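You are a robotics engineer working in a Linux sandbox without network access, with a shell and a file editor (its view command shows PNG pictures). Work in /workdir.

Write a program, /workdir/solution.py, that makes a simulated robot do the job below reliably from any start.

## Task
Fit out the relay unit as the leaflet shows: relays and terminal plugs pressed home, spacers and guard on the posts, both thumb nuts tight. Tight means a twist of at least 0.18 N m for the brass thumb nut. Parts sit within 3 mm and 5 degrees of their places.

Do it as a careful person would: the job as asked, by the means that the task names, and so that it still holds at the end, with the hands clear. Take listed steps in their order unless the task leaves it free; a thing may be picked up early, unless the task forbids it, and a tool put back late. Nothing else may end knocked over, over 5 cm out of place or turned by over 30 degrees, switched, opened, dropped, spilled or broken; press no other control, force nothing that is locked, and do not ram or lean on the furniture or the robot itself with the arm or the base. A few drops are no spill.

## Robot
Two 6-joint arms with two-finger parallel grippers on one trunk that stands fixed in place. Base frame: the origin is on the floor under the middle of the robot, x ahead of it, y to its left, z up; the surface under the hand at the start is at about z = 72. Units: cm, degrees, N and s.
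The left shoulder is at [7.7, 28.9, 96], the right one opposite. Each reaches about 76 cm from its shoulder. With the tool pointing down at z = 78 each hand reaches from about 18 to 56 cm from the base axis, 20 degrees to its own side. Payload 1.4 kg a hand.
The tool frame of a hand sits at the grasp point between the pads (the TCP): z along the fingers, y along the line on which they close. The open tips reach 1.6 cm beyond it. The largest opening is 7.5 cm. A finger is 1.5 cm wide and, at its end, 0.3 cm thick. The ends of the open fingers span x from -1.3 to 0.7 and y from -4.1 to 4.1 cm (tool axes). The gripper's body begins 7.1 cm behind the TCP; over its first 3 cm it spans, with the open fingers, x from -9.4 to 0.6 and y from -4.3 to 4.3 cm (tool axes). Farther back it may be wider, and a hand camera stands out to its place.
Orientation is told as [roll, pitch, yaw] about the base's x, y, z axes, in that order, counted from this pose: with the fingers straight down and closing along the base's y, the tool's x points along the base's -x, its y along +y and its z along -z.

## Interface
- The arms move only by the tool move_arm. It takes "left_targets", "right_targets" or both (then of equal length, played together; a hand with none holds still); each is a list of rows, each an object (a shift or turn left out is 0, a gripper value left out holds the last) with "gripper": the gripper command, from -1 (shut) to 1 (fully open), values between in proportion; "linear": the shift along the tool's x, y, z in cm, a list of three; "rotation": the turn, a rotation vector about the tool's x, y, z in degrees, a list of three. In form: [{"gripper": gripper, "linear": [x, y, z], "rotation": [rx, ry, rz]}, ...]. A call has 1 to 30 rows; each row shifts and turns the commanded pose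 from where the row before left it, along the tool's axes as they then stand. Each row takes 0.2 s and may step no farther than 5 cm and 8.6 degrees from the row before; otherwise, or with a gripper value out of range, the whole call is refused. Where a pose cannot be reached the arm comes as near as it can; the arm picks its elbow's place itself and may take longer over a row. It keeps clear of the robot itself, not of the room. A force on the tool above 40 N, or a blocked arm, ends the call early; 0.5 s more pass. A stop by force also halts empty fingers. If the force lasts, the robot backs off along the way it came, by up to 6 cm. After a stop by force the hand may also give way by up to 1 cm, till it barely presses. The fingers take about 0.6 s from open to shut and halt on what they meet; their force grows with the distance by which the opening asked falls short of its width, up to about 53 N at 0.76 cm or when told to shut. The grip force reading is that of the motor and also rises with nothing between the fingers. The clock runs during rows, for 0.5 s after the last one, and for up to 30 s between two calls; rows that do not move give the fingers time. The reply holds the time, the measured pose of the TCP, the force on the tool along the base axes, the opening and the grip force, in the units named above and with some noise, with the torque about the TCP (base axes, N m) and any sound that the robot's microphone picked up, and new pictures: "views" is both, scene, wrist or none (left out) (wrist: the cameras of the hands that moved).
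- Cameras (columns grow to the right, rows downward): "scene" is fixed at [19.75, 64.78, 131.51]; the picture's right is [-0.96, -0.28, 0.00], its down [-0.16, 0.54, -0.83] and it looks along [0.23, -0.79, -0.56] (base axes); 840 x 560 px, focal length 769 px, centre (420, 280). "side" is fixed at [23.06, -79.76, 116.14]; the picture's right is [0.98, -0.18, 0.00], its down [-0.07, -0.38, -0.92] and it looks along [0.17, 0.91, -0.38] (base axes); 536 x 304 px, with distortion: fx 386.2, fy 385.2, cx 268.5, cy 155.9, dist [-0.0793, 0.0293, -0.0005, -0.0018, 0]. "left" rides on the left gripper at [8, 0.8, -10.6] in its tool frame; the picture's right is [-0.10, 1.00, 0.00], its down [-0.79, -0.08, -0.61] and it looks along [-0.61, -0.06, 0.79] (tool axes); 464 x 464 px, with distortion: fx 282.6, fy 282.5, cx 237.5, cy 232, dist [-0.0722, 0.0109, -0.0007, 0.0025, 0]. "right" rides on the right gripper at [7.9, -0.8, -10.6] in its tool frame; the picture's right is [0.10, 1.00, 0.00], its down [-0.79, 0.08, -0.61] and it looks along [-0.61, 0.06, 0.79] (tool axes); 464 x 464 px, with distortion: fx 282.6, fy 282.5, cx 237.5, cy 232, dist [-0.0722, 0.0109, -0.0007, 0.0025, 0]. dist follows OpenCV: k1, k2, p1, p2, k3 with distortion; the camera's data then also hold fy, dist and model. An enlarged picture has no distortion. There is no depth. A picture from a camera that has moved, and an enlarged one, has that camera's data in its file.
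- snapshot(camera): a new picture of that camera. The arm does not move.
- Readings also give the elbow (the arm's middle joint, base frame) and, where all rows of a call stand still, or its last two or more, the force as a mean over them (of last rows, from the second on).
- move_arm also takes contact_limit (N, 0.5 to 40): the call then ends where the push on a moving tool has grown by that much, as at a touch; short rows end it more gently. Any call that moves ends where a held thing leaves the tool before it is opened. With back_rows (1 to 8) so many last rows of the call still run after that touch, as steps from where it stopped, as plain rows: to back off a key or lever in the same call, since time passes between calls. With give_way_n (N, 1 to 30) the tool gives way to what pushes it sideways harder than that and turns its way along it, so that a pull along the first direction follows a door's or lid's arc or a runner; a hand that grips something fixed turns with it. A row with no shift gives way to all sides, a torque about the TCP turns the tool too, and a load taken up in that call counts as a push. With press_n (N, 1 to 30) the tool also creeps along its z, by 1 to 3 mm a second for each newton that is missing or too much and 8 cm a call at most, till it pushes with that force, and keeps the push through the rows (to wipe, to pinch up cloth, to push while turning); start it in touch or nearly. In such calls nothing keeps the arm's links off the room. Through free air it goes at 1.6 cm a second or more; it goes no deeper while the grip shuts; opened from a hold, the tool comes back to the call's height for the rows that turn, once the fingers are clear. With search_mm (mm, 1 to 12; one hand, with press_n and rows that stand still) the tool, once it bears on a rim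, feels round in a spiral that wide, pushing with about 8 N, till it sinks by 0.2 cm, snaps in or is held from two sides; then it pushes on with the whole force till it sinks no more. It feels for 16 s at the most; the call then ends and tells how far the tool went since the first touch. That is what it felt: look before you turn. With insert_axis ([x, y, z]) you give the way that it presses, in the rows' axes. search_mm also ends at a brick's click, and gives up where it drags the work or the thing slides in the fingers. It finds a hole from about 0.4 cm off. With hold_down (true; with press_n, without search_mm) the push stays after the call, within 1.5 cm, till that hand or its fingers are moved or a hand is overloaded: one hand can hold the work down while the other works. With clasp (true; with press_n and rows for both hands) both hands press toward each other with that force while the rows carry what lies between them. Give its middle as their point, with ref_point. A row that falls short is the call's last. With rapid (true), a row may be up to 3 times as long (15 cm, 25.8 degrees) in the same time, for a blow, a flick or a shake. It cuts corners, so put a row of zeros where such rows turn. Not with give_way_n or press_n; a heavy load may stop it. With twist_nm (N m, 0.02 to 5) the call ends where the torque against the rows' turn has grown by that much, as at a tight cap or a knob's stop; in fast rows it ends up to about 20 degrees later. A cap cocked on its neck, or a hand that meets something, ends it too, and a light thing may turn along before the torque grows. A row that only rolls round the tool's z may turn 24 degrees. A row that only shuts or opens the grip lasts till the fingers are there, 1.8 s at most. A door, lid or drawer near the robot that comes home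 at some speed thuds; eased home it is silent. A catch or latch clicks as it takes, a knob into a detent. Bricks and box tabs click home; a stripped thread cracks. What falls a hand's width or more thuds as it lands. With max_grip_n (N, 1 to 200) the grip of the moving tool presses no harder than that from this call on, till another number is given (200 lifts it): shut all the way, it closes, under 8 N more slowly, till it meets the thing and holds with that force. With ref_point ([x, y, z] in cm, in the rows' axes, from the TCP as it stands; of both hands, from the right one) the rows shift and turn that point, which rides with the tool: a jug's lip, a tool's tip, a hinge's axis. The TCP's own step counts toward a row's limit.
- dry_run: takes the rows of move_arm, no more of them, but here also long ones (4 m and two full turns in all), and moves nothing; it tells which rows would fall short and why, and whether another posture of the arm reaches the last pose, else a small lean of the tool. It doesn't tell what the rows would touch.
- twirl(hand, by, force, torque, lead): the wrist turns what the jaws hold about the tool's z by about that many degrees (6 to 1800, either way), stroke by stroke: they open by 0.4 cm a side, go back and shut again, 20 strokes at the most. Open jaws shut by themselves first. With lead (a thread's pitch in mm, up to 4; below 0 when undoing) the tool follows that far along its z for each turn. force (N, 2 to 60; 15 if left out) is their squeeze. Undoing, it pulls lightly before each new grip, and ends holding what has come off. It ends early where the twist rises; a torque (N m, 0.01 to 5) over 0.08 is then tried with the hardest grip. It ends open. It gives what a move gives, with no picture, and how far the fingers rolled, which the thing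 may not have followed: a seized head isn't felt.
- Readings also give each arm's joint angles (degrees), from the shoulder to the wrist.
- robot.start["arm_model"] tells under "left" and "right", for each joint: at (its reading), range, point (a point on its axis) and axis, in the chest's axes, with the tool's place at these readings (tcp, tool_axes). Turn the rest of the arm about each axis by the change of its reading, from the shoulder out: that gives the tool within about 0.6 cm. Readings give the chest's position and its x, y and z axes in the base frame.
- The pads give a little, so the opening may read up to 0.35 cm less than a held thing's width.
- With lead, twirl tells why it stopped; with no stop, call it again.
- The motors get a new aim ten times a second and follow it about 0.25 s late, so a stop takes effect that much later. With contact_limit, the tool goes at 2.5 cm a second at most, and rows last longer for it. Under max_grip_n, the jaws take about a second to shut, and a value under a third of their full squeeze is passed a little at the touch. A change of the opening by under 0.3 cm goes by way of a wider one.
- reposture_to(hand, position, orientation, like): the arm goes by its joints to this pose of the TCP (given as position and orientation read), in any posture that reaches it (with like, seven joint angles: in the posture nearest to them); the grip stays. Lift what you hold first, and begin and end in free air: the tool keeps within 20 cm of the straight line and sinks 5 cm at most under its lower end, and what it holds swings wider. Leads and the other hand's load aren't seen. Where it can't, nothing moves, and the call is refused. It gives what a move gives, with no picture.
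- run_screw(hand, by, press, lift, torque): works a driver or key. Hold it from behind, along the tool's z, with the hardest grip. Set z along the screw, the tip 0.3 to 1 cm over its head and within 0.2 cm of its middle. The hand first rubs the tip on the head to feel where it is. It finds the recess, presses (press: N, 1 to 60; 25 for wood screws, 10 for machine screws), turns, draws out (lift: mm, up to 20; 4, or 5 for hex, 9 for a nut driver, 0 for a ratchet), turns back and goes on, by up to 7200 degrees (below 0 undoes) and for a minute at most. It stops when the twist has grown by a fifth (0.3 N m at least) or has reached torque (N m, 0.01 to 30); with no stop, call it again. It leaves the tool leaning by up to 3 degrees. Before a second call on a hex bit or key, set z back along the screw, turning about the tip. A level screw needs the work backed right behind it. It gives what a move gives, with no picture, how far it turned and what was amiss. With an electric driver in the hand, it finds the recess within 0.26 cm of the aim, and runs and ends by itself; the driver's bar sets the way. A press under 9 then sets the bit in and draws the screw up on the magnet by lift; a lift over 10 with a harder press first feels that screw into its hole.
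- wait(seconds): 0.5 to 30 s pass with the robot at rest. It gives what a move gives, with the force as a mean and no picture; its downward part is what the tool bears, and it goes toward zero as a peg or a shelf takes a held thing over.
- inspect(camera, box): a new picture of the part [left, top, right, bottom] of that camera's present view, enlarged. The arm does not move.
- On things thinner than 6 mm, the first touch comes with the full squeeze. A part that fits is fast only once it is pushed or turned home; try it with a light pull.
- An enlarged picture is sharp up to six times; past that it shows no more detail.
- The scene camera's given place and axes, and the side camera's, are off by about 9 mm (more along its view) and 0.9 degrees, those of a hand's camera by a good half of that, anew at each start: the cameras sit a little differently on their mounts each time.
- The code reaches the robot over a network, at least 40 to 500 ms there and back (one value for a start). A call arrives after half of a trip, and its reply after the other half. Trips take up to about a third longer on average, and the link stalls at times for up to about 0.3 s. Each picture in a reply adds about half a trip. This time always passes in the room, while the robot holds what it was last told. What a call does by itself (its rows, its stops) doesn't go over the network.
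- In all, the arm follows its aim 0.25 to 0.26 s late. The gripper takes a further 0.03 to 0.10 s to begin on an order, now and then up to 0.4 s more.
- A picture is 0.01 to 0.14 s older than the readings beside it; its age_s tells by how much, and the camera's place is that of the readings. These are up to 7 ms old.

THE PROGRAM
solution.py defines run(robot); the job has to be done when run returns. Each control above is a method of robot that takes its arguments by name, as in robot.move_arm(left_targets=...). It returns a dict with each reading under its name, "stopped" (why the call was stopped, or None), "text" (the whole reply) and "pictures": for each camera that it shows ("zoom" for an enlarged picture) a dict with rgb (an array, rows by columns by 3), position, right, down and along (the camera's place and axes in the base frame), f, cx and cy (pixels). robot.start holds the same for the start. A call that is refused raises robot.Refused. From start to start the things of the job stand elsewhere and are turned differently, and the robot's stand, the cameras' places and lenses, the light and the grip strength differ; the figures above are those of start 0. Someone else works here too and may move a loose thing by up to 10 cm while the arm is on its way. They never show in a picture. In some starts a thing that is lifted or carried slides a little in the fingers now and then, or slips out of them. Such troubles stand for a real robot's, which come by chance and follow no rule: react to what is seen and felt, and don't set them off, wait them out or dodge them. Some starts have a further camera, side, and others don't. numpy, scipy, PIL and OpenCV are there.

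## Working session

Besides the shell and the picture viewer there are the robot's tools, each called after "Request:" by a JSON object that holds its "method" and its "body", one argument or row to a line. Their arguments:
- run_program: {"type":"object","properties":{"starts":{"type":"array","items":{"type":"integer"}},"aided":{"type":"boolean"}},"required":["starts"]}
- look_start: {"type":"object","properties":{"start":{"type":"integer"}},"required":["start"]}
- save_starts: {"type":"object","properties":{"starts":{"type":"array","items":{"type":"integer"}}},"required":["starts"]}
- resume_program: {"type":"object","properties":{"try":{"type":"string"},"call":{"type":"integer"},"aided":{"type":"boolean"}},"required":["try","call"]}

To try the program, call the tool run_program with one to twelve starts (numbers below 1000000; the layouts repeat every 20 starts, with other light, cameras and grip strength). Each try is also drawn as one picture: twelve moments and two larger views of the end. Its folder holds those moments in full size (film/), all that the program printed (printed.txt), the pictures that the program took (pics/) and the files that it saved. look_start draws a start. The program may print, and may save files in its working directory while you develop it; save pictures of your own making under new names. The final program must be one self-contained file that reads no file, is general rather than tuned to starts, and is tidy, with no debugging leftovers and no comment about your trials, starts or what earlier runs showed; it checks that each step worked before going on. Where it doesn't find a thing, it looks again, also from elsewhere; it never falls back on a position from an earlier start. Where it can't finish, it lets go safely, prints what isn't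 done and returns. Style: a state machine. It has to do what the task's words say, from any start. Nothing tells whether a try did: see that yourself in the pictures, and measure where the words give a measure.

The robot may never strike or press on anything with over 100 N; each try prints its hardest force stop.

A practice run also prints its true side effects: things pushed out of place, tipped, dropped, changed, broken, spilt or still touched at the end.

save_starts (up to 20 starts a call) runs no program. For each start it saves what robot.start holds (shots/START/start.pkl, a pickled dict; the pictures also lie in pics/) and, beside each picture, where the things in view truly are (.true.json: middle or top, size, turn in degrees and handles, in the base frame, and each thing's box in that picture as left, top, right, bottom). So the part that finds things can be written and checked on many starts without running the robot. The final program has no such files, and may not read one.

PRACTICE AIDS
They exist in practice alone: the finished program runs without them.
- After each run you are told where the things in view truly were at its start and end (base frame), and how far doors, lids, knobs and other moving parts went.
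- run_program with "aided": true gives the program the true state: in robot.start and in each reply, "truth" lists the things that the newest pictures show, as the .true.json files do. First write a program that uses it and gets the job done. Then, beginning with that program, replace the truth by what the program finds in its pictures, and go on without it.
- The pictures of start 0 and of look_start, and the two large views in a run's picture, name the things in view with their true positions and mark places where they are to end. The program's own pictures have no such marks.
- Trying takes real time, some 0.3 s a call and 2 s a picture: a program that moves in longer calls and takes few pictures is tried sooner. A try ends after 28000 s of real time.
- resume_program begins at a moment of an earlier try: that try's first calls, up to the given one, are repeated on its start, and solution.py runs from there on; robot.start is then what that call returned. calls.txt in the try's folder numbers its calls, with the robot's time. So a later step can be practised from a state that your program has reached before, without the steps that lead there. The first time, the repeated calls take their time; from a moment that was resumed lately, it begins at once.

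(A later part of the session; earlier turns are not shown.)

```bash
cd /workdir; cat src/e_arm.py src/f_space.py src/g0_kinds.py
```

```text
# ---------------------------------------------------------------------- arms

class Setback(Exception):
    """A step did not work out; the job goes on from a fresh look at the part, or from a survey of the table."""

    def __init__(self, what, survey=False):
        super().__init__(what)
        self.survey = survey


class Arm:
    """One arm with its gripper and camera. Poses are true poses in the work frame."""

    FRICTION = np.array([0.12, 0.3, 0.08, 0.08, 0.15, 0.12])
    OPEN = 7.5

    def __init__(self, robot, side):
        self.robot, self.side, self.sign = robot, side, 1 if side == 'left' else -1
        self.kinematics = Kinematics(robot.start, side)
        self.note(robot.start)
        self.goal, self.lead = self.q, np.zeros(6)
        picture = robot.start['pictures'][side]
        axes = Rotation.from_matrix(np.array([picture['right'], picture['down'], picture['along']]).T)
        mount = inverse(self.kinematics.tool(self.q)) @ pose(axes.as_matrix(), picture['position'])
        self.calibration = Calibration(self.kinematics, mount)
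        self.lens = View(picture, np.eye(4), None)
        self.grey = np.median(log_colour(picture['rgb'][400:460, 150:310]), axis=(0, 1))

    def note(self, reply):
        self.reply = reply
        R = Rotation.from_euler('xyz', reply[self.side + '_orientation'], degrees=True).as_matrix()
        self.q = self.kinematics.joints(pose(R @ POINTING_DOWN, reply[self.side + '_position']))
        self.width, self.force, self.torque = (reply[self.side + name] for name in ('_gripper_width', '_ft_force', '_torque'))

    @property
    def tool(self):
        return self.calibration.tool(self.q)

    def reach(self, T):
        """Degrees to spare on the joint that is nearest to its limit at these poses."""
        return self.kinematics.room(self.calibration.joints(T) - (0, 0, 12, 0, 0, 0))

    def send(self, rows, **options):
        self.heard = ''
        for first in range(0, len(rows), 30):
            self.note(self.robot.move_arm(**{self.side + '_targets': rows[first:first + 30]}, **options))
            self.heard += ' '.join(line for line in self.reply['text'].splitlines() if line.startswith('heard'))
            if self.reply['stopped'] or 'out of reach' in self.reply['text']:
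                self.goal, self.lead = self.q, np.zeros(6)
                return False
        return True

    def follow(self, path, opening=None, trust=0.5, **options):
        """Goes through joint readings, a row each, aiming ahead of every joint by its friction.

        That share of the miss which is trusted to last is made up for in the next move.
        """
        aim, rows = self.kinematics.tool(self.goal + self.lead), []
        for q in path:
            step, self.goal = q - self.goal, q
            self.lead = self.lead + np.minimum(1, abs(step) / 0.15) * (np.sign(step) * self.FRICTION - self.lead)
            move = untwist(inverse(aim) @ self.kinematics.tool(q + self.lead))
            aim = aim @ twist(move)
            rows.append({'linear': move[:3].tolist(), 'rotation': move[3:].tolist()})
        if opening is not None:
            rows[0]['gripper'] = self.grip_command(opening)
        arrived = self.send(rows, **options)
        self.goal = self.goal + trust * (self.q - self.goal)
        return arrived

    def joint_way(self, start, end, pace=2.6):
        """Joint readings, a row apart, straight through joint space."""
        poses = self.kinematics.tool(np.linspace(start, end, 21))
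        distance, angle = gap(poses[:-1], poses[1:])
        count = int(20 * max(distance.max() / pace, angle.max() / 7)) + 1
        return np.linspace(start, end, count + 1)[1:]

    def move(self, T, pace=1.0, **options):
        """Goes straight to a pose, easing into it."""
        start = self.calibration.tool(self.goal)
        distance, angle = gap(start, T)
        count = int(max(distance / pace, angle / 5)) + 3
        share = np.interp(np.arange(1, count + 1), (0, count - 2, count - 1, count), (0, count - 2, count - 1.45, count - 1.25))
        path = start @ twist(np.outer(share / share[-1], untwist(inverse(start) @ T)))
        return self.follow(self.calibration.joints(path), **options)

    def relax(self):
        """Takes the aim back to where the hand is, so that it presses on nothing."""
        self.follow(self.joint_way(self.goal, self.q, 0.7), trust=0)

    def grip_command(self, opening):
        return float(np.clip(2 * opening / self.OPEN - 1, -1, 1))

    def grip(self, opening, **options):
        self.send([{'gripper': self.grip_command(opening)}], **options)

    def look(self, point=None, radius=None):
        """A picture of the camera's whole view, or of the ball with this radius round a point."""
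        camera, size = self.calibration.camera(self.q), self.lens.size
        box = [0, 0, *size]
        if point is not None:
            X = apply(inverse(camera), point)
            half = int(np.clip(self.lens.f * radius * norm(X) / max(X[2], 1) ** 2, size.min() / 12, size.min() / 2))
            u = self.lens.project(X) - self.lens.c
            u = self.lens.c + u / (1 + 0.065 * (u @ u) / self.lens.f ** 2)
            u = np.clip(u, half, size - half).astype(int)
            box = [*(u - half), *(u + half)]
        picture = self.robot.inspect(camera=self.side, box=[int(edge) for edge in box])['pictures']['zoom']
        view = View(picture, camera, self.grey)
        view.obstruct(finger_shape(self.width), self.tool)
        return view

    def find_mount(self, views):
        """Measures the camera's place on the hand from the outline of the open fingers."""
        mean = np.minimum([view.rgb for view in views], 2 * np.exp(self.grey)).mean(0).astype(np.uint8)
        view = View({'rgb': mean, 'f': views[0].f, 'cx': views[0].c[0] + 0.5, 'cy': views[0].c[1] + 0.5},
                    self.calibration.mount, self.grey)
        fingers = finger_shape(self.width)
        fingers.solids = []
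        twists = spread(np.eye(4), view.T[:3, 3], view.T[:3, :3], (0.4, 0.4, 0.8), [0.5] * 3)
        starts = twist(np.random.default_rng(0).normal(size=(24, 6)) @ twists.T)
        fit = max((Fit(fingers, [view], start, np.eye(4), twists, (20, 12, 7, 4, 3)) for start in starts),
                  key=lambda fit: fit.support)
        if fit.support > 0.7:
            self.calibration.fix_mount(inverse(fit.T) @ view.T)
        return fit.support > 0.7


# ---------------------------------------------------------------- free space

def hand_balls():
    """Balls that fill the hand, as centres in the tool frame, radii, and the side each moves to as it opens."""
    levels = np.array([1.55, 1.15, 0.7, 0.2, -0.4, -1.1, -2.0, -3.0, -4.1, -5.2, -6.5])
    backs = np.interp(-levels, (-1.6, 3.5, 4.6, 5.2), (-0.55, -5.3, -7.0, -9.5))
    outers = np.interp(-levels, (-1.6, 1.1, 4.5, 5.3), (0.27, 0.76, 2.15, 2.4))
    balls = []
    for z, back, outer in zip(levels, backs, outers):
        spacing = np.interp(-z, (-1.6, 1.0, 5.0), (0.4, 0.6, 1.3))
        for x in np.linspace(back, 0.58, int((0.58 - back) / spacing) + 2):
            for y in np.linspace(0, outer, int(outer / spacing + 1.4)) if z < 0.5 else (outer - 0.05,):
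                balls += [(x, side * y, z, np.interp(-z, (-1.0, 2.0, 5.0), (0.03, 0.15, 0.45)), side) for side in (-1, 1)]
    balls += [(x, y, -7.3, 1.0, 0) for x in np.linspace(-9, 0, 6) for y in np.linspace(-4, 4, 6)]
    balls += [(x, y, -12.4, 1.6 if x > 7 else 0.8, 0) for x in (2, 4, 6, 8.2) for y in (-1.2, 1.2)]
    balls += [(x, y, z, 1.0, 0) for x, y, _ in circle(-4.4, 0, 0, 3, 8) for z in (-11, -15)]
    balls = np.array(balls)
    return balls[:, :3], balls[:, 3], balls[:, 4]


HAND_CENTRES, HAND_RADII, HAND_SIDES = hand_balls()


def hand_points(opening):
    return HAND_CENTRES + np.outer(HAND_SIDES, EY) * opening / 2


def box_corners(x0, x1, y0, y1, z0, z1):
    return np.r_[rectangle(x0, x1, y0, y1, z0), rectangle(x0, x1, y0, y1, z1)]


class Space:
    """Distances to whatever stands on the table, and to the leaflet."""

    CELL = 0.15
    LOW = np.array([-27.0, -39.0, TABLE_Z])
    SIZE = np.array([320, 480, 84])

    def __init__(self, solids, leaflet):
        self.from_work = inverse(leaflet)
        levels = np.zeros(self.SIZE[:2], np.uint8)
        for corners in sorted(solids, key=lambda corners: corners[:, 2].max()):
            cells = (corners - self.LOW) / self.CELL
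            outline = cv2.convexHull(np.round(cells[:, 1::-1] * 16).astype(np.int32))
            cv2.fillConvexPoly(levels, outline, round(max(cells[:, 2].max(), 0)), shift=4)
        self.heights = levels * self.CELL + TABLE_Z
        self.squares = np.full(np.roll(self.SIZE, 1), 255, np.uint8)
        done = 0
        for top in np.unique(levels):
            flat = cv2.distanceTransform((levels < top).astype(np.uint8), cv2.DIST_L2, 5)
            flat = np.minimum(np.maximum(flat - 0.3, 0) ** 2, 255).astype(np.uint8)
            for z in range(done, min(int(top) + 16, self.SIZE[2])):
                cv2.min(self.squares[z], cv2.add(flat, max(z - int(top), 0) ** 2), self.squares[z])
            done = int(top) + 1

    def cells(self, points):
        return np.moveaxis(np.clip((points - self.LOW) / self.CELL + 0.5, 0, self.SIZE - 1).astype(int), -1, 0)

    def ground(self, points):
        x, y, _ = self.cells(points)
        return self.heights[x, y]

    def from_leaflet(self, points):
        x, y, z = np.moveaxis(apply(self.from_work, points), -1, 0)
        run, _, rise = unit(LEAFLET_TOP)
        return np.maximum(np.maximum(run * z - rise * x, abs(y) - LEAFLET_WIDTH / 2), z - LEAFLET_TOP[2]) - 0.4

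    def distance(self, points):
        x, y, z = self.cells(points)
        squares = self.squares[z, x, y]
        return np.minimum(np.where(squares == 255, 9, np.sqrt(squares.astype(np.float32)) * self.CELL),
                          self.from_leaflet(points))

    def clearance(self, arm, tools, opening, every=1):
        """The least gap between the hand and anything else, for each tool pose."""
        points = apply(tools, hand_points(opening)[::every])
        trunk = np.maximum(points[..., 0] + arm.calibration.origin[0] - 18.5, abs(points[..., 1]) - 45)
        _, joints, axes = arm.kinematics.chain(arm.calibration.joints(tools))
        motor = joints[..., 4, :] + 7 * axes[..., 4, :] - arm.calibration.origin
        return np.minimum((np.minimum(self.distance(points), trunk) - HAND_RADII[::every]).min(-1),
                          self.from_leaflet(motor) - 3.5)


# ------------------------------------------------------------ kinds of parts

PINCH = np.array([-0.2, 0.0, 0.9])


class Kind:
    """A kind of part: its looks, its seats on the unit, the ways to hold it and the ways it can lie.

    A part is let down onto its seat; it first meets the unit when it is still `entry` above it,
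    and without being turned it comes to rest `stop` above it.
    """

    def __init__(self, name, shape, colour, seats, entry, axes, heights, rests, symmetries=(np.eye(3),)):
        self.name, self.shape, self.colour, self.entry = name, shape, colour, entry
        self.seats = [shift(*seat) for seat in seats]
        self.snaps, self.round = entry < 1, len(symmetries) > 2
        self.snug = self.snaps or name == 'spacer'
        self.stop = THREAD if name == 'nut' else 0.0
        self.symmetries = self.turned(np.array(symmetries))
        self.hull = shape.corners[ConvexHull(shape.corners).vertices]
        self.rests = pose(np.array(rests))
        self.rests[:, :2, 3] = -(self.rests[:, :2, :3] @ shape.centre)
        self.rests[:, 2, 3] = -apply(self.rests, self.hull)[..., 2].min(1)
        self.grasps, self.widths, self.grasp_costs = self.list_grasps(axes, heights)

    def turned(self, R):
        """Turns of the part about its centre, in its own frame."""
        return pose(R, self.shape.centre - R @ self.shape.centre)

    def lying(self, step):
        """The ways to lie on level ground at the origin, at yaws that many degrees apart."""
        return np.concatenate([turn(EZ, yaw) @ self.rests for yaw in range(0, 360, step)])

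    def gap(self, A, B):
        """Distance and angle between two poses of the part, but for what symmetry makes the same."""
        centre = self.shape.centre
        if self.round:
            angle = angle_between(A[:3, 2], (B @ self.symmetries)[:, :3, 2]).min()
        else:
            angle = gap(A, B @ self.symmetries)[1].min()
        return norm(apply(A, centre) - apply(B, centre)), angle

    def list_grasps(self, axes, heights):
        """Tool poses in the part's frame that close along one of the axes, from all directions round it."""
        grasps, widths, costs = [], [], []
        for axis in axes:
            along = rotation(np.outer(np.arange(0, 360, 10), axis)) @ (EX if abs(axis[2]) > 0.5 else EZ)
            R = np.stack([np.cross(axis, along), axis + 0 * along, along], -1)
            for rank, height in enumerate(heights):
                centre = self.shape.centre if abs(axis[2]) > 0.5 else EZ * height
                for back in (0, 0.3, 0.6):
                    grasps.append(pose(R, centre - R @ (PINCH + EZ * back)))
                    widths += [np.ptp(self.hull @ axis)] * len(R)
                    costs += [0.15 * rank + 2 * back ** 2] * len(R)
        return np.concatenate(grasps), np.array(widths), np.array(costs)


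class Part:
    """One part: where it was last seen, and its seat in the unit's frame once it is fitted."""

    def __init__(self, kind, T):
        self.kind, self.T, self.seat = kind, T, None
        self.rough, self.fast, self.troubles = True, False, 0

    @property
    def centre(self):
        return apply(self.T, self.kind.shape.centre)

    @property
    def corners(self):
        return apply(self.T, self.kind.hull)

    def outline(self, margin):
        return self.corners + margin * unit(self.corners - self.centre)


def list_kinds():
    """The kinds in the order in which the leaflet fits them."""
    over = rotation(EX * 180)
    faces = [np.eye(3), rotation(EY * 90), over, rotation(EY * -90), rotation(EX * 90), rotation(EX * -90)]
    flat, radial = [EX, -EX, EY, -EY], list(rotation(np.outer(np.arange(0, 360, 30), EZ)) @ EY)
    any_yaw = rotation(np.outer(np.arange(0, 360, 15), EZ))

    def on_posts(z):
        return [(POST_X, y, z) for y in POST_YS], POST_Z - z

    sockets = [(SOCKET_X, y, SOCKET_Z) for y in SOCKET_YS]
    kinds = [Kind('relay', relay_shape(), 'yellow', sockets, 0.7, flat, (2.5, 2.0), faces)]
    kinds += [Kind(colour + ' plug', plug_shape(colour), colour, [(HEADER_X, y, 0)], HEADER_Z, flat + [EZ, -EZ], (1.2,), faces)
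              for colour, (y, _) in HEADERS.items()]
    return kinds + [
        Kind('spacer', spacer_shape(), 'pale', *on_posts(0), radial, (3.9, 1.0), faces[:2], np.r_[any_yaw, any_yaw @ over]),
        Kind('guard', guard_shape(), 'metal', [(POST_X, 0, SPACER_HEIGHT)], POST_Z - SPACER_HEIGHT, flat[:2], (-0.1,),
             faces[:1], any_yaw[::12]),
        Kind('nut', nut_shape(), 'brass', *on_posts(SPACER_HEIGHT + GUARD_THICKNESS), radial, (0.95,), faces[:3], any_yaw)]
```

```bash
cd /workdir; cat src/g1_bench.py src/g2_finder.py
```

```text
# ----------------------------------------------------------------- the bench

class Bench:
    """The arms and what is known of the things on the table."""

    POSTS = [box_corners(POST_X - 0.3, POST_X + 0.3, y - 0.3, y + 0.3, 0, POST_Z) for y in POST_YS]
    PEGS = [box_corners(0.7, 1.3, y - 0.3, y + 0.3, BOARD_Z, 1.5) for y in (11.45, 16.45)]
    GUARD_RESTS = [box_corners(-14.8, -7.8, y - 0.45, y + 0.45, BOARD_Z, 0.15) for y in (-13.5, -20.5)]

    def __init__(self, robot):
        self.robot = robot
        self.arms = [Arm(robot, 'right'), Arm(robot, 'left')]
        self.kinds = list_kinds()
        self.fixture, self.unit, self.panel = unit_shape(board=True), unit_shape(), leaflet_shape()
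        self.place, self.leaflet = np.eye(4), shift(7, -3, TABLE_Z)
        self.parts = []
        self.active, self.ready = None, False

    def space(self, without=None):
        solids = [box_corners(*BOARD, TABLE_Z, BOARD_Z)] + self.PEGS + self.GUARD_RESTS
        solids += [apply(self.place, corners) for corners in [corners for corners, _ in self.unit.solids] + self.POSTS]
        return Space(solids + [part.outline(0.5 * part.rough) for part in self.parts if part is not without], self.leaflet)

    def obstruct(self, view, without=None, unit_too=True):
        """Marks in a picture what the known things hide."""
        view.obstruct(self.panel, self.leaflet)
        view.discount_background(self.leaflet)
        if unit_too:
            view.obstruct(self.unit, self.place)
        for part in self.parts:
            if part is not without:
                view.obstruct(part.kind.shape, part.T)
        return view

    def mount(self, part, seat):
        """Notes that a part is fitted; one that has no play counts to the unit's shape from now on."""
        part.seat, part.T = seat, self.place @ seat
        if part.kind.snug:
            self.unit = Shape().include(self.unit, np.eye(4)).include(part.kind.shape, seat, 0.5).finish()

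    def move_unit(self, place):
        """Notes that the unit has slid on the board, with all that is fitted to it."""
        self.place = pose(p=place[:3, 3] * (1, 1, 0)) @ turn(EZ, rotation_vector(place)[2])
        for part in self.parts:
            if part.seat is not None:
                part.T = self.place @ part.seat

    # -- moving about

    def park(self, arm):
        rest = arm.kinematics.joints(tool_pose((27, 43 * arm.sign, 100), -arm.sign * 5))
        if abs(arm.q - rest).max() > 3:
            self.travel(arm, arm.calibration.tool(rest), arm.OPEN)
        if self.active is arm:
            self.active = None

    def back_off(self):
        """Loosens the working hand's grip and lifts it straight up."""
        arm = self.active
        if arm:
            arm.relax()
            arm.grip(arm.width + 0.9)
            poses = pose(p=np.outer(np.arange(0, 8, 0.5), EZ)) @ arm.tool
            merit = np.minimum(self.space().clearance(arm, poses, arm.OPEN), 2.5) + np.minimum(arm.reach(poses), 0)
            arm.move(poses[merit.argmax()])

    def use(self, arm):
        """Only one arm is over the table at a time."""
        if self.active not in (arm, None):
            self.park(self.active)
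        self.active = arm

    def travel(self, arm, goal, opening=None, load=None, space=None):
        """Takes the tool to a pose in free air, over everything on the way. A load is given as points in the tool frame."""
        space = space or self.space()
        start, end = arm.goal, arm.calibration.joints(goal)
        best = None
        for lift in (0, 3, 6, 10, 15, 22):
            raised = [np.clip(q + np.array([0, lift, 0, lift, 0, 0]), arm.kinematics.low, arm.kinematics.high - 2)
                      for q in (start, end)]
            stops = [start] + raised * (lift > 0) + [end]
            path = np.concatenate([arm.joint_way(a, b, 1.0) for a, b in zip(stops, stops[1:])])
            tools = arm.calibration.tool(path)
            room = space.clearance(arm, tools, max(arm.width, opening or 0))
            if load is not None:
                room = np.minimum(room, space.distance(apply(tools, load)).min(-1))
            away = np.minimum(*(norm(tools[:, :3, 3] - T[:3, 3]) for T in (arm.tool, goal)))
            margin = (room - np.minimum(0.1 + 0.25 * away, 2.0)).min()
            if best is None or margin > best[0] + 0.05:
                best = margin, stops
            if margin > 0:
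                break
        path = np.concatenate([arm.joint_way(a, b) for a, b in zip(best[1], best[1][1:])])
        path = np.r_[path[:-1], np.linspace(np.r_[[start], path][-2], end, 4)[1:]]
        if not arm.follow(path, opening, 0.8):
            raise Setback('the %s arm was held up on its way' % arm.side)

    def viewpoint(self, arm, point, distance, yaw=None, lean=0.0, space=None):
        """A reachable tool pose that has the point in the clear part of the picture, and how far it is off the wish."""
        space = space or self.space()
        outward = point + arm.calibration.origin - arm.kinematics.base
        bearing = np.arctan2(outward[1], outward[0]) / RAD
        wished = bearing / 2 if yaw is None else yaw
        yaws, leans, far = (a.ravel() for a in np.meshgrid(bearing + np.arange(-105, 106, 15.0), np.arange(-20, 46, 5.0),
                                                           distance * np.array([1, 0.85, 1.2])))
        tools = pose(rotation(np.outer(yaws, EZ)) @ rotation(np.outer(leans, -EY)) @ POINTING_DOWN)
        sight = apply(arm.calibration.mount, np.outer(far, unit((0, -0.27, 1))))
        tools[:, :3, 3] = point - (tools[:, :3, :3] @ sight[..., None])[..., 0]
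        cost = abs((yaws - wished + 180) % 360 - 180) / 30 + abs(leans - lean) / 10 + abs(far / distance - 1) * 6
        order = np.argsort(cost)
        order = order[arm.reach(tools[order]) > 4][:150]
        if len(order):
            order = order[space.clearance(arm, tools[order], arm.OPEN, 3) > 1.8]
        return (tools[order[0]], cost[order[0]]) if len(order) else (None, np.inf)

    # -- finding the unit

    def sight_unit(self, arm, view, start=None):
        """Fits the unit in a picture and improves the arm's calibration with it."""
        twists = arm.calibration.doubt(arm.q)
        if start is None:
            fit = refit(self.fixture, [view], np.eye(4), twists)
        else:
            fit = Fit(self.fixture, [view], start, np.eye(4), twists, (12, 8, 5, 3, 2.5))
        if fit.support < 0.45 or fit.match < 0.4 or fit.seen < 60:
            return None
        view.T = inverse(fit.T) @ view.T
        arm.calibration.add(arm.q, view.T, fit.information)
        return fit

    def search_unit(self, arm, view):
        """Finds the unit in a picture without knowing where it stands."""
        grid = pose(p=[(x, y, 0) for x in np.arange(-15, 16, 1.5) for y in np.arange(-18, 19, 1.5)])
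        starts = grid[np.argsort(-colour_match(self.fixture, [view], grid, 500)[0])[:4]]
        twists = [spread(T, view.T[:3, 3], np.eye(3), (1.5, 1.5, 1.0), (2.5, 2.5, 3)) for T in starts]
        poses, merits = anneal(self.fixture, [view], starts, twists, 9, 90, 600)
        return self.sight_unit(arm, view, poses[merits.argmax()])

    def calibrate(self, arm):
        """Looks at the unit from above and from close by. Returns the pictures from above."""
        self.use(arm)
        for x, y, z, yaw in ((39, 10, 95, -15), (34, 0, 98, -20), (42, 20, 92, -45), (34, 20, 98, 0)):
            arm.follow(arm.joint_way(arm.goal, arm.kinematics.joints(tool_pose((x, y * arm.sign, z), yaw * arm.sign))), arm.OPEN)
            view = arm.look()
            if self.search_unit(arm, view):
                break
        else:
            raise Setback('the unit is not seen')
        views = [view]
        for x, y, distance, yaw, lean in ((-11, 6, 32, -20, -5), (-9, 17, 32, 0, -5), (3, 15, 30, -10, 5), (0, 0, 22, -60, 10),
                                          (0, 0, 19, 0, 30), (0, 0, 22, 30, 20)):
            tool, _ = self.viewpoint(arm, np.array([x, y * arm.sign, 0.0]), distance, yaw * arm.sign, lean)
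            if tool is not None:
                self.travel(arm, tool)
                views.append(arm.look())
                self.sight_unit(arm, views[-1])
        if not arm.find_mount(views):
            raise Setback('the fingers are not seen')
        return views

    def find_unit(self, views):
        """Checks that the unit stands where it did, and looks for it all over the board where it does not."""
        def fit_at(T):
            fits = [refit(self.unit, [view], T, np.diag([0.5, 0.5, 0.2, 0.4, 0.4, 3]))
                    for view in views if view.shows(apply(inverse(view.T), T[:3, 3]), 60)[1]]
            return max(fits, key=lambda fit: fit.support, default=None)

        fit = fit_at(self.place)
        if fit is None or fit.support < 0.5:
            grid = pose(p=[(x, y, 0) for x in np.arange(-14, 8, 1.5) for y in np.arange(-14, 15, 1.5)])
            grid = np.concatenate([grid @ turn(EZ, yaw) for yaw in range(-60, 61, 10)])
            fit = fit_at(grid[colour_match(self.unit, views, grid, 150)[0].argmax()])
        say('  find unit', fit and (untwist(fit.T), fit.support))
        if fit and fit.support > 0.5 and (np.array(gap(fit.T, self.place)) > (0.8, 2)).any():
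            self.move_unit(fit.T)

    def find_leaflet(self, views):
        grid = pose(p=[(x, y, TABLE_Z) for x in np.arange(7, 15, 0.7) for y in np.arange(-12, 6, 0.7)])
        grid = np.concatenate([grid @ turn(EZ, yaw) for yaw in (-3, -1, 1, 3)])
        explained, covered, _ = colour_match(self.panel, views, grid)
        start = grid[(explained / (covered + 0.1 * covered.mean())).argmax()]
        fit = Fit(self.panel, views, start, start, np.diag([0.6, 0.6, 0.02, 0.1, 0.3, 2.5]), (9, 6, 4, 3))
        if fit.support > 0.4:
            self.leaflet = fit.T
        say('leaflet', untwist(fit.T), 'sup %.2f match %.2f' % (fit.support, fit.match))
        return fit.support > 0.4


# ------------------------------------------------------------- finding parts

class Finder:
    """Finds the loose parts in pictures from above, and tells from close by how one of them lies."""

    CELL = 0.3
    ORDER = ('metal', 'yellow', 'orange', 'green', 'blue', 'brass', 'pale')
    CUBE = Rotation.create_group('O').as_matrix()

    def __init__(self, bench):
        self.bench = bench
        self.mistakes = []

    def peaks(self, kind, views, space):
        """Places on the ground over which the pictures agree on the kind's colour."""
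        x0, x1, y0, y1 = TABLE
        x1 = min(x1, self.bench.leaflet[0, 3] + 9)
        grid = np.stack(np.meshgrid(np.arange(x0, x1, self.CELL), np.arange(y0, y1, self.CELL), 0.0), -1)[:, :, 0]
        grid[..., 2] = space.ground(grid)
        points = grid + EZ * (1.5 if kind.name in ('relay', 'guard') else 0.8)
        total = count = 0.0
        for view in views:
            u, seen = view.shows(apply(inverse(view.T), points), 1)
            u = (u * 0.5).astype(int)
            total, count = total + seen * np.maximum(view.mask(kind.colour)[u[..., 1], u[..., 0]], 0), count + seen
        blur = 2.0 if kind.name == 'guard' else 0.35
        evidence = cv2.GaussianBlur((total / (count + 0.5)).astype(np.float32), (0, 0), blur / self.CELL)
        top = (evidence == cv2.dilate(evidence, np.ones((9, 9)))) & (evidence > 0.15)
        return grid[top][np.argsort(-evidence[top])]

    def guess(self, kind, views, ground, count, tilt):
        """The pose near a place on the ground whose colours match best."""
        shape = kind.shape
        starts = np.concatenate([pose(p=ground + (x, y, 0)) @ kind.lying(30) for x in (-0.9, 0, 0.9) for y in (-0.9, 0, 0.9)])
        if kind.name == 'guard':
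            starts = np.concatenate([shift(z=BOARD_Z + z - ground[2]) @ starts for z in (0, 1.2)])
        merits = colour_match(shape, views, starts, 150)[0].reshape(-1, len(kind.lying(30)))
        starts = starts.reshape(*merits.shape, 4, 4)[merits.argmax(0), np.arange(merits.shape[1])]
        starts = starts[np.argsort(-merits.max(0))[:count]]
        loose = max(0.5, shape.radius / 4)
        twists = [spread(T, apply(T, shape.centre), np.eye(3), (loose, loose, 0.25), (tilt, tilt, 15)) for T in starts]
        poses, merits = anneal(shape, views, starts, twists, 7, 50, 200)
        return poses[merits.argmax()]

    def spot(self, kind, views, ground):
        """The likeliest part near a place."""
        centre = ground + EZ
        views = [view for view in views if view.shows(apply(inverse(view.T), centre))[1]] or views
        views = sorted(views, key=lambda view: angle_between(view.T[:3, 3] - centre, EZ))[:7]
        return Part(kind, self.guess(kind, views, ground, 6, 6))

    def merit(self, part, views):
        """How well the pictures bear a part out; little where they hardly show its place."""
        shape = part.kind.shape
        nudges = np.array([(x, y, 0) for x in (-0.3, 0, 0.3) for y in (-0.3, 0, 0.3)])
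        matches = np.array([colour_match(shape, [view], pose(p=nudges @ view.T[:3, :3].T) @ part.T, 400) for view in views])
        explained, covered = matches[:, 0].max(1).sum(), matches[:, 1].mean(1).sum()
        mistaken = sum(other.kind is part.kind and norm(other.centre - part.centre) < 1.5 for other in self.mistakes)
        return explained / (covered + shape.spot_area.sum() / 4 / 35 ** 2) - 0.25 * mistaken

    def list_parts(self, views):
        """Replaces what is known of the loose parts by what these pictures show."""
        bench = self.bench
        known = [part for part in bench.parts if part.seat is None]
        bench.parts = [part for part in bench.parts if part.seat is not None]
        space = bench.space()
        for view in views:
            bench.obstruct(view).keep_to_table()
        for kind in sorted(bench.kinds, key=lambda kind: self.ORDER.index(kind.colour)):
            missing = len(kind.seats) - sum(part.kind is kind for part in bench.parts)
            found = [self.spot(kind, views, place) for place in self.peaks(kind, views, space)[:missing * 3 + 2 * bool(missing)]]
            for _ in range(min(missing, len(found))):
                merits = [self.merit(part, views) for part in found]
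                say('spots', kind.name, ' '.join('%.2f %s' % (merit, part.centre.round(1)) for merit, part in zip(merits, found)))
                if max(merits) < 0.03:
                    break
                part = found.pop(np.argmax(merits))
                part = next((old for old in known if old.kind is kind and not old.rough and old not in bench.parts
                             and norm(old.centre - part.centre) < 1), part)
                bench.parts.append(part)
                for view in views:
                    view.blank(part.outline(0.5))

    def leads(self, kind, views):
        """Places on the unit where a part that has dropped may lie."""
        bench, covers = self.bench, [view.cover.copy() for view in views]
        fitted = [part for part in bench.parts if part.seat is not None]
        space = bench.space()
        for view in views:
            view.obstruct(bench.panel, bench.leaflet)
            view.discount_background(bench.leaflet)
            view.obstruct(bench.unit, bench.place)
            for part in fitted:
                view.obstruct(part.kind.shape, part.T)
        places = [place for place in self.peaks(kind, views, space) if (abs(apply(inverse(bench.place), place)[:2]) < (8, 11)).all()]
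        found = [self.spot(kind, views, place) for place in places[:10]]
        found = [part for part in found if all(norm(part.centre - other.centre) > 1.2 for other in fitted)]
        ranked = sorted(((self.merit(part, views), part) for part in found), key=lambda pair: -pair[0])
        say('leads', kind.name, ' '.join('%.2f %s' % (merit, part.centre.round(1)) for merit, part in ranked))
        for view, cover in zip(views, covers):
            view.cover = cover
        return [part for merit, part in ranked[:3] if merit > 0.05]

    def survey(self, round_number=0):
        """Looks over the whole table with both arms, from other angles in each round."""
        bench, views = self.bench, []
        turned = (0, 35, -35)[round_number % 3]
        for arm in sorted(bench.arms, key=lambda arm: arm is not bench.active):
            bench.use(arm)
            space = bench.space()
            for x, y, yaw, lean in ((-13, 4, -30, -5), (-12, 19, 10, -5), (1, 15, 0, 0), (10, 22, -40, 5), (4, 4, -20, 0)):
                point = np.array([x, y * arm.sign - 3, -1.0])
                tool, _ = bench.viewpoint(arm, point, 30, (yaw + turned) * arm.sign, lean, space)
                if tool is not None:
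                    bench.travel(arm, tool, arm.OPEN, space=space)
                    views.append(arm.look())
        return views

    def fuse(self, shape, views, T):
        """Fits a pose in each picture alone, since the cameras are not placed exactly, and averages the fits."""
        centre = apply(T, shape.centre)
        twists = spread(T, centre, np.eye(3), [0.2] * 3, [4] * 3)
        slack = spread(T, centre, np.eye(3), [0.08] * 3, [0.4] * 3)
        fits = [refit(shape, [view], T, twists, 5, 50) for view in views]
        weights = [np.linalg.inv(np.linalg.inv(fit.information + 1e-4 * np.eye(6)) + slack @ slack.T) * fit.support ** 2
                   for fit in fits]
        pull = sum(W @ untwist(inverse(T) @ fit.T) for W, fit in zip(weights, fits))
        T = T @ twist(np.linalg.solve(sum(weights) + np.linalg.inv(twists @ twists.T), pull))
        seen = sum(fit.seen for fit in fits) + 1e-9
        support, match = np.array([(fit.support, fit.match) for fit in fits]).T @ [fit.seen / seen for fit in fits]
        return T, support, match, sum(fit.explained for fit in fits)

    def identify(self, part, views, space):
        """How a part lies: its pose, how well that fits, and by how much it beats the poses that look alike."""
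        kind, shape = part.kind, part.kind.shape
        T = self.guess(kind, views, np.r_[part.centre[:2], space.ground(part.centre)], 14, 12)
        starts = []
        for other in [part.T, *(T @ kind.turned(self.CUBE))]:
            if len(starts) < 2 or all(kind.gap(other, start)[1] > 30 for start in starts[1:]):
                starts.append(other)
        twists = [spread(T, apply(T, shape.centre), np.eye(3), [0.3] * 3, [8] * 3) for T in starts]
        poses, merits = anneal(shape, views, starts, twists, 7, 50, 300)
        order = np.argsort(-merits)[:8]
        fits = [self.fuse(shape, views, T) for T in poses[order[merits[order] >= merits.max() - 0.3 * abs(merits.max())]]]
        covered = max(colour_match(shape, views, poses[order[0]])[1], 1e-9)
        merits = [support + explained / covered for _, support, _, explained in fits]
        T, support, match, _ = fits[np.argmax(merits)]
        rival = max([merit for merit, fit in zip(merits, fits) if kind.gap(T, fit[0])[1] > 40], default=0.0)
        return T, support, match, max(merits) - rival

    def settle(self, kind, T, space):
        """Levels a pose that is all but lying on level ground."""
        centre = apply(T, kind.shape.centre)
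        if kind.round and angle_between(T[:3, 2], EZ * T[2, 2]) > 6:
            T = T @ turn(EZ, np.arctan2(-T[2, 1], -T[2, 0]) / RAD)
        for rest in kind.rests:
            up = T[:3, :3] @ rest[2, :3]
            level = pose(p=centre) @ pose(swing(up, EZ)) @ pose(p=-centre) @ T
            ground = space.ground(centre)
            ground = min((TABLE_Z, BOARD_Z), key=lambda z: abs(z - ground))
            height = apply(level, kind.hull)[:, 2].min() - ground
            if angle_between(up, EZ) < 5 and abs(height) < 0.45:
                return shift(z=-height) @ level
        return T

    def examine(self, part):
        """Looks at a part from several sides till its pose is clear. Tells whether it is there."""
        bench, kind = self.bench, part.kind
        space, ground = bench.space(), bench.space(part)
        side = part.centre[1] + bench.arms[0].calibration.origin[1]
        arm = bench.active if bench.active and side * bench.active.sign > -6 else bench.arms[int(side > 0)]
        bench.use(arm)
        outward = part.centre + arm.calibration.origin - arm.kinematics.base
        bearing = np.arctan2(outward[1], outward[0]) / RAD
        views, found = [], False
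        for yaw, lean in ((-40, 15), (40, 15), (100, 25), (-100, 25), (0, -15)):
            tool, _ = bench.viewpoint(arm, part.centre, 18 + 1.2 * kind.shape.radius, bearing + yaw * arm.sign, lean, space)
            if tool is None:
                continue
            bench.travel(arm, tool, arm.OPEN, space=space)
            views.append(bench.obstruct(arm.look(part.centre, kind.shape.radius + 1.6), part))
            if len(views) > 1:
                T, support, match, lead = self.identify(part, views, ground)
                found = support > 0.45 and match > 0.35
                say('examine', kind.name, [v.n for v in views], untwist(T), 'sup %.2f match %.2f lead %.2f' % (support, match, lead))
                if found:
                    part.T, part.rough = self.settle(kind, T, ground), False
                if (found and lead > 0.1) or (not found and (match < 0.2 or len(views) > 2)):
                    break
        if not found:
            self.mistakes.append(part)
        return found
```

```bash
cd /workdir; cat src/h_plan.py src/j_job.py
```

```text
# ------------------------------------------------------------------ planning

class Planner:
    """Chooses the arm and the grasp for a part, and the put-downs that turn it till it can be fitted."""

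    GAP = 0.9
    LIFT = 3.0
    PUT_DOWN = 4.0

    def __init__(self, bench, part, seats, aside=False):
        self.bench, self.part, self.kind, self.aside = bench, part, part.kind, aside
        self.space = bench.space(part)
        self.seats = np.concatenate([seat @ self.kind.symmetries for seat in seats])
        self.stations = self.values = None

    def cost(self, arm, poses, grasps, widths, lift=LIFT, seating=False):
        """How awkward it is to hold the part at each pose with each grasp."""
        down = -np.einsum('pj,gj->pg', poses[:, 2, :3], grasps[:, :3, 2])
        level = abs(np.einsum('pj,gj->pg', poses[:, 2, :3], grasps[:, :3, 1]))
        p, g = np.nonzero((down > 0.45) & (level < 0.7))
        tools = poses[p] @ grasps[g]
        room = np.minimum(arm.reach(tools), arm.reach(shift(z=lift) @ tools))
        room[(tools[:, 1, 3] + arm.calibration.origin[1]) * arm.sign < -17] = 0
        p, g, tools, room = (a[room > 2.5] for a in (p, g, tools, room))
        clear = np.zeros(len(p))
        for width in np.unique(widths[g].round(1)):
            same = np.flatnonzero(widths[g].round(1) == width)
            for batch in np.array_split(same, len(same) // 500 + 1):
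                clear[batch] = np.minimum(*(self.space.clearance(arm, tools[batch], width + gap) for gap in (0, self.GAP)))
        lean = np.arcsin(tools[:, 2, 0]) / RAD
        sight = apply(tools, np.linspace(PINCH, arm.calibration.mount[:3, 3], 14)[4:])
        blind = np.maximum(1 - self.space.distance(sight).min(-1), 0)
        costs = np.full(down.shape, np.inf)
        costs[p, g] = np.where(clear < 0.1, np.inf, 8 / room + 0.05 / (clear ** 2 + 0.01) + 3 * level[p, g] ** 2
                               + (((lean + 18) / 20) ** 2 + (np.maximum(abs(lean) - 32, 0) / 7) ** 2 + 2 * blind
                                  if seating else ((lean + 10) / 40) ** 2 + blind))
        return costs

    def seat_cost(self, arm, grasps, widths):
        return self.cost(arm, self.seats, grasps, widths, self.kind.entry + 1.5, True)

    def spots(self):
        """The clearest places on the board within each arm's easy reach."""
        x0, x1, y0, y1 = BOARD
        grid = np.array([(x, y, BOARD_Z) for x in np.arange(x0 + 3, x1 - 3, 1.0) for y in np.arange(y0 + 3, y1 - 3, 1.0)])
        rings = np.concatenate([circle(0, 0, 0, r, 8 * r) for r in range(1, 8)])
        around = grid[:, None] + rings
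        above_board = self.space.ground(around) - BOARD_Z
        distance = np.broadcast_to(norm(rings), above_board.shape)
        free = np.where(above_board > 0.25, distance, 8).min(1)
        reaches = [abs(norm((grid + arm.calibration.origin - arm.kinematics.base)[:, :2]) - 40) for arm in self.bench.arms]
        merits = [free - 0.15 * reach for reach in reaches + [np.maximum(*reaches)]]
        return np.unique([grid[np.where(free > 2.5, merit, merit - 20).argmax()] for merit in merits], axis=0)

    def explore(self):
        """Finds, for every way to put the part down, the cost of fitting it from there."""
        kind, arms = self.kind, self.bench.arms
        self.stations = np.concatenate([pose(p=spot) @ kind.lying(30) for spot in self.spots()])
        self.holding = np.hstack([self.cost(arm, self.stations, kind.grasps, kind.widths) for arm in arms])
        self.values = np.full(len(self.stations), np.inf)
        for _ in range(3):
            self.values = (self.holding + self.onward()).min(1) + self.PUT_DOWN

    def onward(self):
        """For each arm's grasps, the cost of the rest of the way."""
        if self.values is None:
            return self.direct + np.tile(self.kind.grasp_costs, 2)
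        return np.minimum(self.direct, (self.holding + self.values[:, None]).min(0)) + np.tile(self.kind.grasp_costs, 2)

    def first_grasp(self):
        """The arm, the grasp and its width to pick the part up with; None where there is no way."""
        kind, arms = self.kind, self.bench.arms
        self.direct = np.hstack([self.seat_cost(arm, kind.grasps, kind.widths).min(0) for arm in arms])
        here = np.hstack([self.cost(arm, self.part.T[None], kind.grasps, kind.widths)[0] for arm in arms])
        if self.aside or (here + self.onward()).min() >= here.min() + self.direct.min() + self.PUT_DOWN + 2:
            self.explore()
        total = here + (self.holding.min(0) + np.tile(kind.grasp_costs, 2) if self.aside else self.onward())
        total += np.random.default_rng(self.part.troubles).random(len(total)) * min(self.part.troubles, 3)
        side, g = divmod(total.argmin(), len(kind.grasps))
        self.total = total.min()
        return (arms[side], kind.grasps[g], kind.widths[g]) if np.isfinite(self.total) else None

    def parking_costs(self, arm, grasp, width):
        if self.values is None:
            self.explore()
        return self.cost(arm, self.stations, grasp[None], np.array([width]))[:, 0] + np.minimum(self.values, 100)

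    def parking(self, arm, grasp, width):
        """The best way to put the part down in this grasp; failing any, it goes down as it is held."""
        costs = self.parking_costs(arm, grasp, width)
        if np.isfinite(costs.min()):
            return self.stations[costs.argmin()]
        held = pose(arm.tool[:3, :3] @ grasp[:3, :3].T)
        poses = pose(p=self.spots() - apply(held, self.kind.hull)[:, 2].min() * EZ) @ held
        return poses[arm.reach(poses @ grasp).argmax()]

    def destination(self, arm, grasp, width):
        """Where to take the part in this grasp. For a seat, also the symmetry by which the part will lie turned on it."""
        costs = self.seat_cost(arm, grasp[None], np.array([width]))[:, 0]
        if self.aside or np.isinf(costs.min()) or (costs.min() > self.direct.min() + self.PUT_DOWN
                                                   and costs.min() > self.parking_costs(arm, grasp, width).min()):
            return self.parking(arm, grasp, width), None
        seat, symmetry = divmod(costs.argmin(), len(self.kind.symmetries))
        return self.seats[seat * len(self.kind.symmetries)], self.kind.symmetries[symmetry]


# ------------------------------------------------------------------- the job

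State = enum.Enum('State', 'PREPARE SURVEY CHOOSE EXAMINE PICK MAKE_ROOM ROUTE PUT_DOWN INSERT SCREW RECOVER FINISH DONE')


class Job:
    """The state machine. Each state is the method of its name, and returns the next state."""

    SURVEYS = 4
    SETBACKS = 12
    PICKS = 14

    def __init__(self, robot):
        self.bench = Bench(robot)
        self.finder = Finder(self.bench)
        self.part = self.planner = self.hold = self.target = self.setback = None
        self.leads, self.in_the_way = [], False
        self.progress()

    def progress(self):
        """Each finished step gives the next one fresh patience."""
        self.surveys = self.setbacks = self.picks = 0

    def run(self):
        state = State.PREPARE
        while state is not State.DONE:
            say('##', state.name, self.part and self.part.kind.name, 'clock %.0f' % max(arm.reply['clock'] for arm in self.bench.arms)) or mark(self, state)
            try:
                state = getattr(self, state.name.lower())()
            except (Setback, self.bench.robot.Refused) as setback:
                say('SETBACK', repr(setback))
                self.setback, self.setbacks = setback, self.setbacks + 1
                if state is State.FINISH:
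                    break
                state = State.RECOVER if self.setbacks < self.SETBACKS else State.FINISH
        self.report()

    def free_seats(self, kind):
        taken = [part.seat[:3, 3] for part in self.bench.parts if part.seat is not None and part.kind is kind]
        return [seat for seat in kind.seats if all(norm(seat[:3, 3] - place) > 1 for place in taken)]

    def next_kind(self):
        return next((kind for kind in self.bench.kinds if self.free_seats(kind)), None)

    def loose(self):
        return [part for part in self.bench.parts if part.seat is None]

    def untightened(self):
        return [part for part in self.bench.parts if part.kind.name == 'nut' and part.seat is not None and not part.fast]

    def seat(self, part, seat):
        self.bench.mount(part, seat)
        self.progress()

    # -- states

    def prepare(self):
        bench, views = self.bench, []
        bench.park(bench.arms[1])
        for arm in bench.arms:
            views += bench.calibrate(arm)
        if not bench.find_leaflet(views):
            raise Setback('the leaflet is not seen')
        bench.ready = True
        self.finder.list_parts(views)
        return State.CHOOSE

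    def survey(self):
        if self.surveys == self.SURVEYS:
            return State.FINISH
        views = self.finder.survey(self.surveys)
        self.surveys += 1
        self.bench.find_unit(views)
        self.leads = self.finder.leads(self.next_kind(), views) if self.next_kind() else []
        self.finder.list_parts(views)
        return State.CHOOSE

    def choose(self):
        self.in_the_way, self.hold = False, None
        if self.untightened():
            self.part = self.untightened()[0]
            return State.SCREW
        kind = self.next_kind()
        if kind is None:
            return State.FINISH
        parts = [part for part in self.loose() if part.kind is kind]
        if not parts and self.leads:
            parts = [self.leads.pop(0)]
            self.bench.parts += parts
        if not parts:
            return State.SURVEY
        hand = (self.bench.active or self.bench.arms[0]).tool[:3, 3]
        self.part = min(parts, key=lambda part: norm(part.centre - hand) + 40 * part.troubles)
        return State.EXAMINE

    def examine(self):
        bench, part, kind = self.bench, self.part, self.part.kind
        if not self.finder.examine(part):
            bench.parts.remove(part)
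            return State.CHOOSE if self.leads else State.SURVEY
        self.leads = []
        for seat in self.free_seats(kind):
            distance, angle = kind.gap(part.T, bench.place @ seat @ shift(z=kind.stop / 2))
            if distance < 0.4 + kind.stop / 2 and angle < 8 and (part.fast or not kind.snaps):
                self.seat(part, seat)
                return State.CHOOSE
        return State.PICK

    def pick(self):
        bench, part = self.bench, self.part
        self.picks += 1
        if self.picks > self.PICKS:
            return State.FINISH
        self.planner = Planner(bench, part, [bench.place @ seat for seat in self.free_seats(part.kind)], self.in_the_way)
        choice = self.planner.first_grasp()
        if choice is None:
            return State.MAKE_ROOM
        say('  plan', choice[0].side, 'width %.1f total %.1f' % (choice[2], self.planner.total), 'tool', rotation_vector(part.T @ choice[1] @ pose(POINTING_DOWN)), 'at', part.centre)
        self.hold = Hold(bench, choice[0], part, *choice[1:])
        self.hold.pick()
        return State.ROUTE

    def make_room(self):
        """No grasp is clear: looks at the nearest neighbour, and if that does not help, moves it."""
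        part = self.part
        part.troubles += 1
        near = [other for other in self.loose() if other is not part and norm(other.centre - part.centre) < 4 + other.kind.shape.radius + part.kind.shape.radius]
        if not near or self.in_the_way:
            return State.CHOOSE
        rough = [other for other in near if other.rough]
        for other in rough:
            if not self.finder.examine(other):
                self.bench.parts.remove(other)
        if not rough:
            self.part = min(near, key=lambda other: norm(other.centre - part.centre) + 3 * other.troubles)
            self.in_the_way = True
        return State.PICK

    def route(self):
        hold = self.hold
        self.target, symmetry = self.planner.destination(hold.arm, hold.grasp, hold.width)
        if symmetry is not None:
            hold.grasp, hold.expected = symmetry @ hold.grasp, symmetry @ hold.expected
        say('  route', symmetry is not None, untwist(self.target), 'tool', rotation_vector(self.target @ hold.grasp @ pose(POINTING_DOWN)))
        return State.PUT_DOWN if symmetry is None else State.INSERT

    def put_down(self):
        self.hold.put_down(self.target)
        self.hold = None
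        return State.CHOOSE if self.in_the_way else State.EXAMINE

    def insert(self):
        seat = inverse(self.bench.place) @ self.target
        self.hold.insert(seat)
        if not self.hold.seated(seat):
            return State.EXAMINE
        self.seat(self.part, seat)
        return State.CHOOSE

    def screw(self):
        Screwing(self.bench, self.part).screw()
        self.part.fast = True
        self.progress()
        return State.CHOOSE

    def recover(self):
        """Gets the hand clear, sets down what it holds, and looks again."""
        bench, hold = self.bench, self.hold
        if not bench.ready:
            return State.PREPARE
        if self.part:
            self.part.troubles += 1
        if hold and hold.holding and not self.part.fast:
            hold.withdraw()
            self.target = self.planner.parking(hold.arm, hold.grasp, hold.width)
            self.hold.put_down(self.target)
        elif hold and hold.shut and not hold.holding:
            bench.parts.remove(self.part)
            self.hold = None
            bench.back_off()
            return State.SURVEY
        else:
            bench.back_off()
        self.hold = None
        return State.SURVEY if getattr(self.setback, 'survey', False) else State.CHOOSE

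    def finish(self):
        bench, hold = self.bench, self.hold
        if hold and hold.holding and not self.part.fast:
            hold.withdraw()
            hold.put_down(self.planner.parking(hold.arm, hold.grasp, hold.width))
        bench.back_off()
        for arm in bench.arms:
            bench.park(arm)
        return State.DONE

    def report(self):
        missing = ['%d %s not fitted' % (len(self.free_seats(kind)), kind.name) for kind in self.bench.kinds if self.free_seats(kind)]
        missing += ['a nut is not tight' for _ in self.untightened()]
        print('Not done: ' + ', '.join(missing) if missing else 'The relay unit is fitted out.')


def run(robot):
    Job(robot).run()
```

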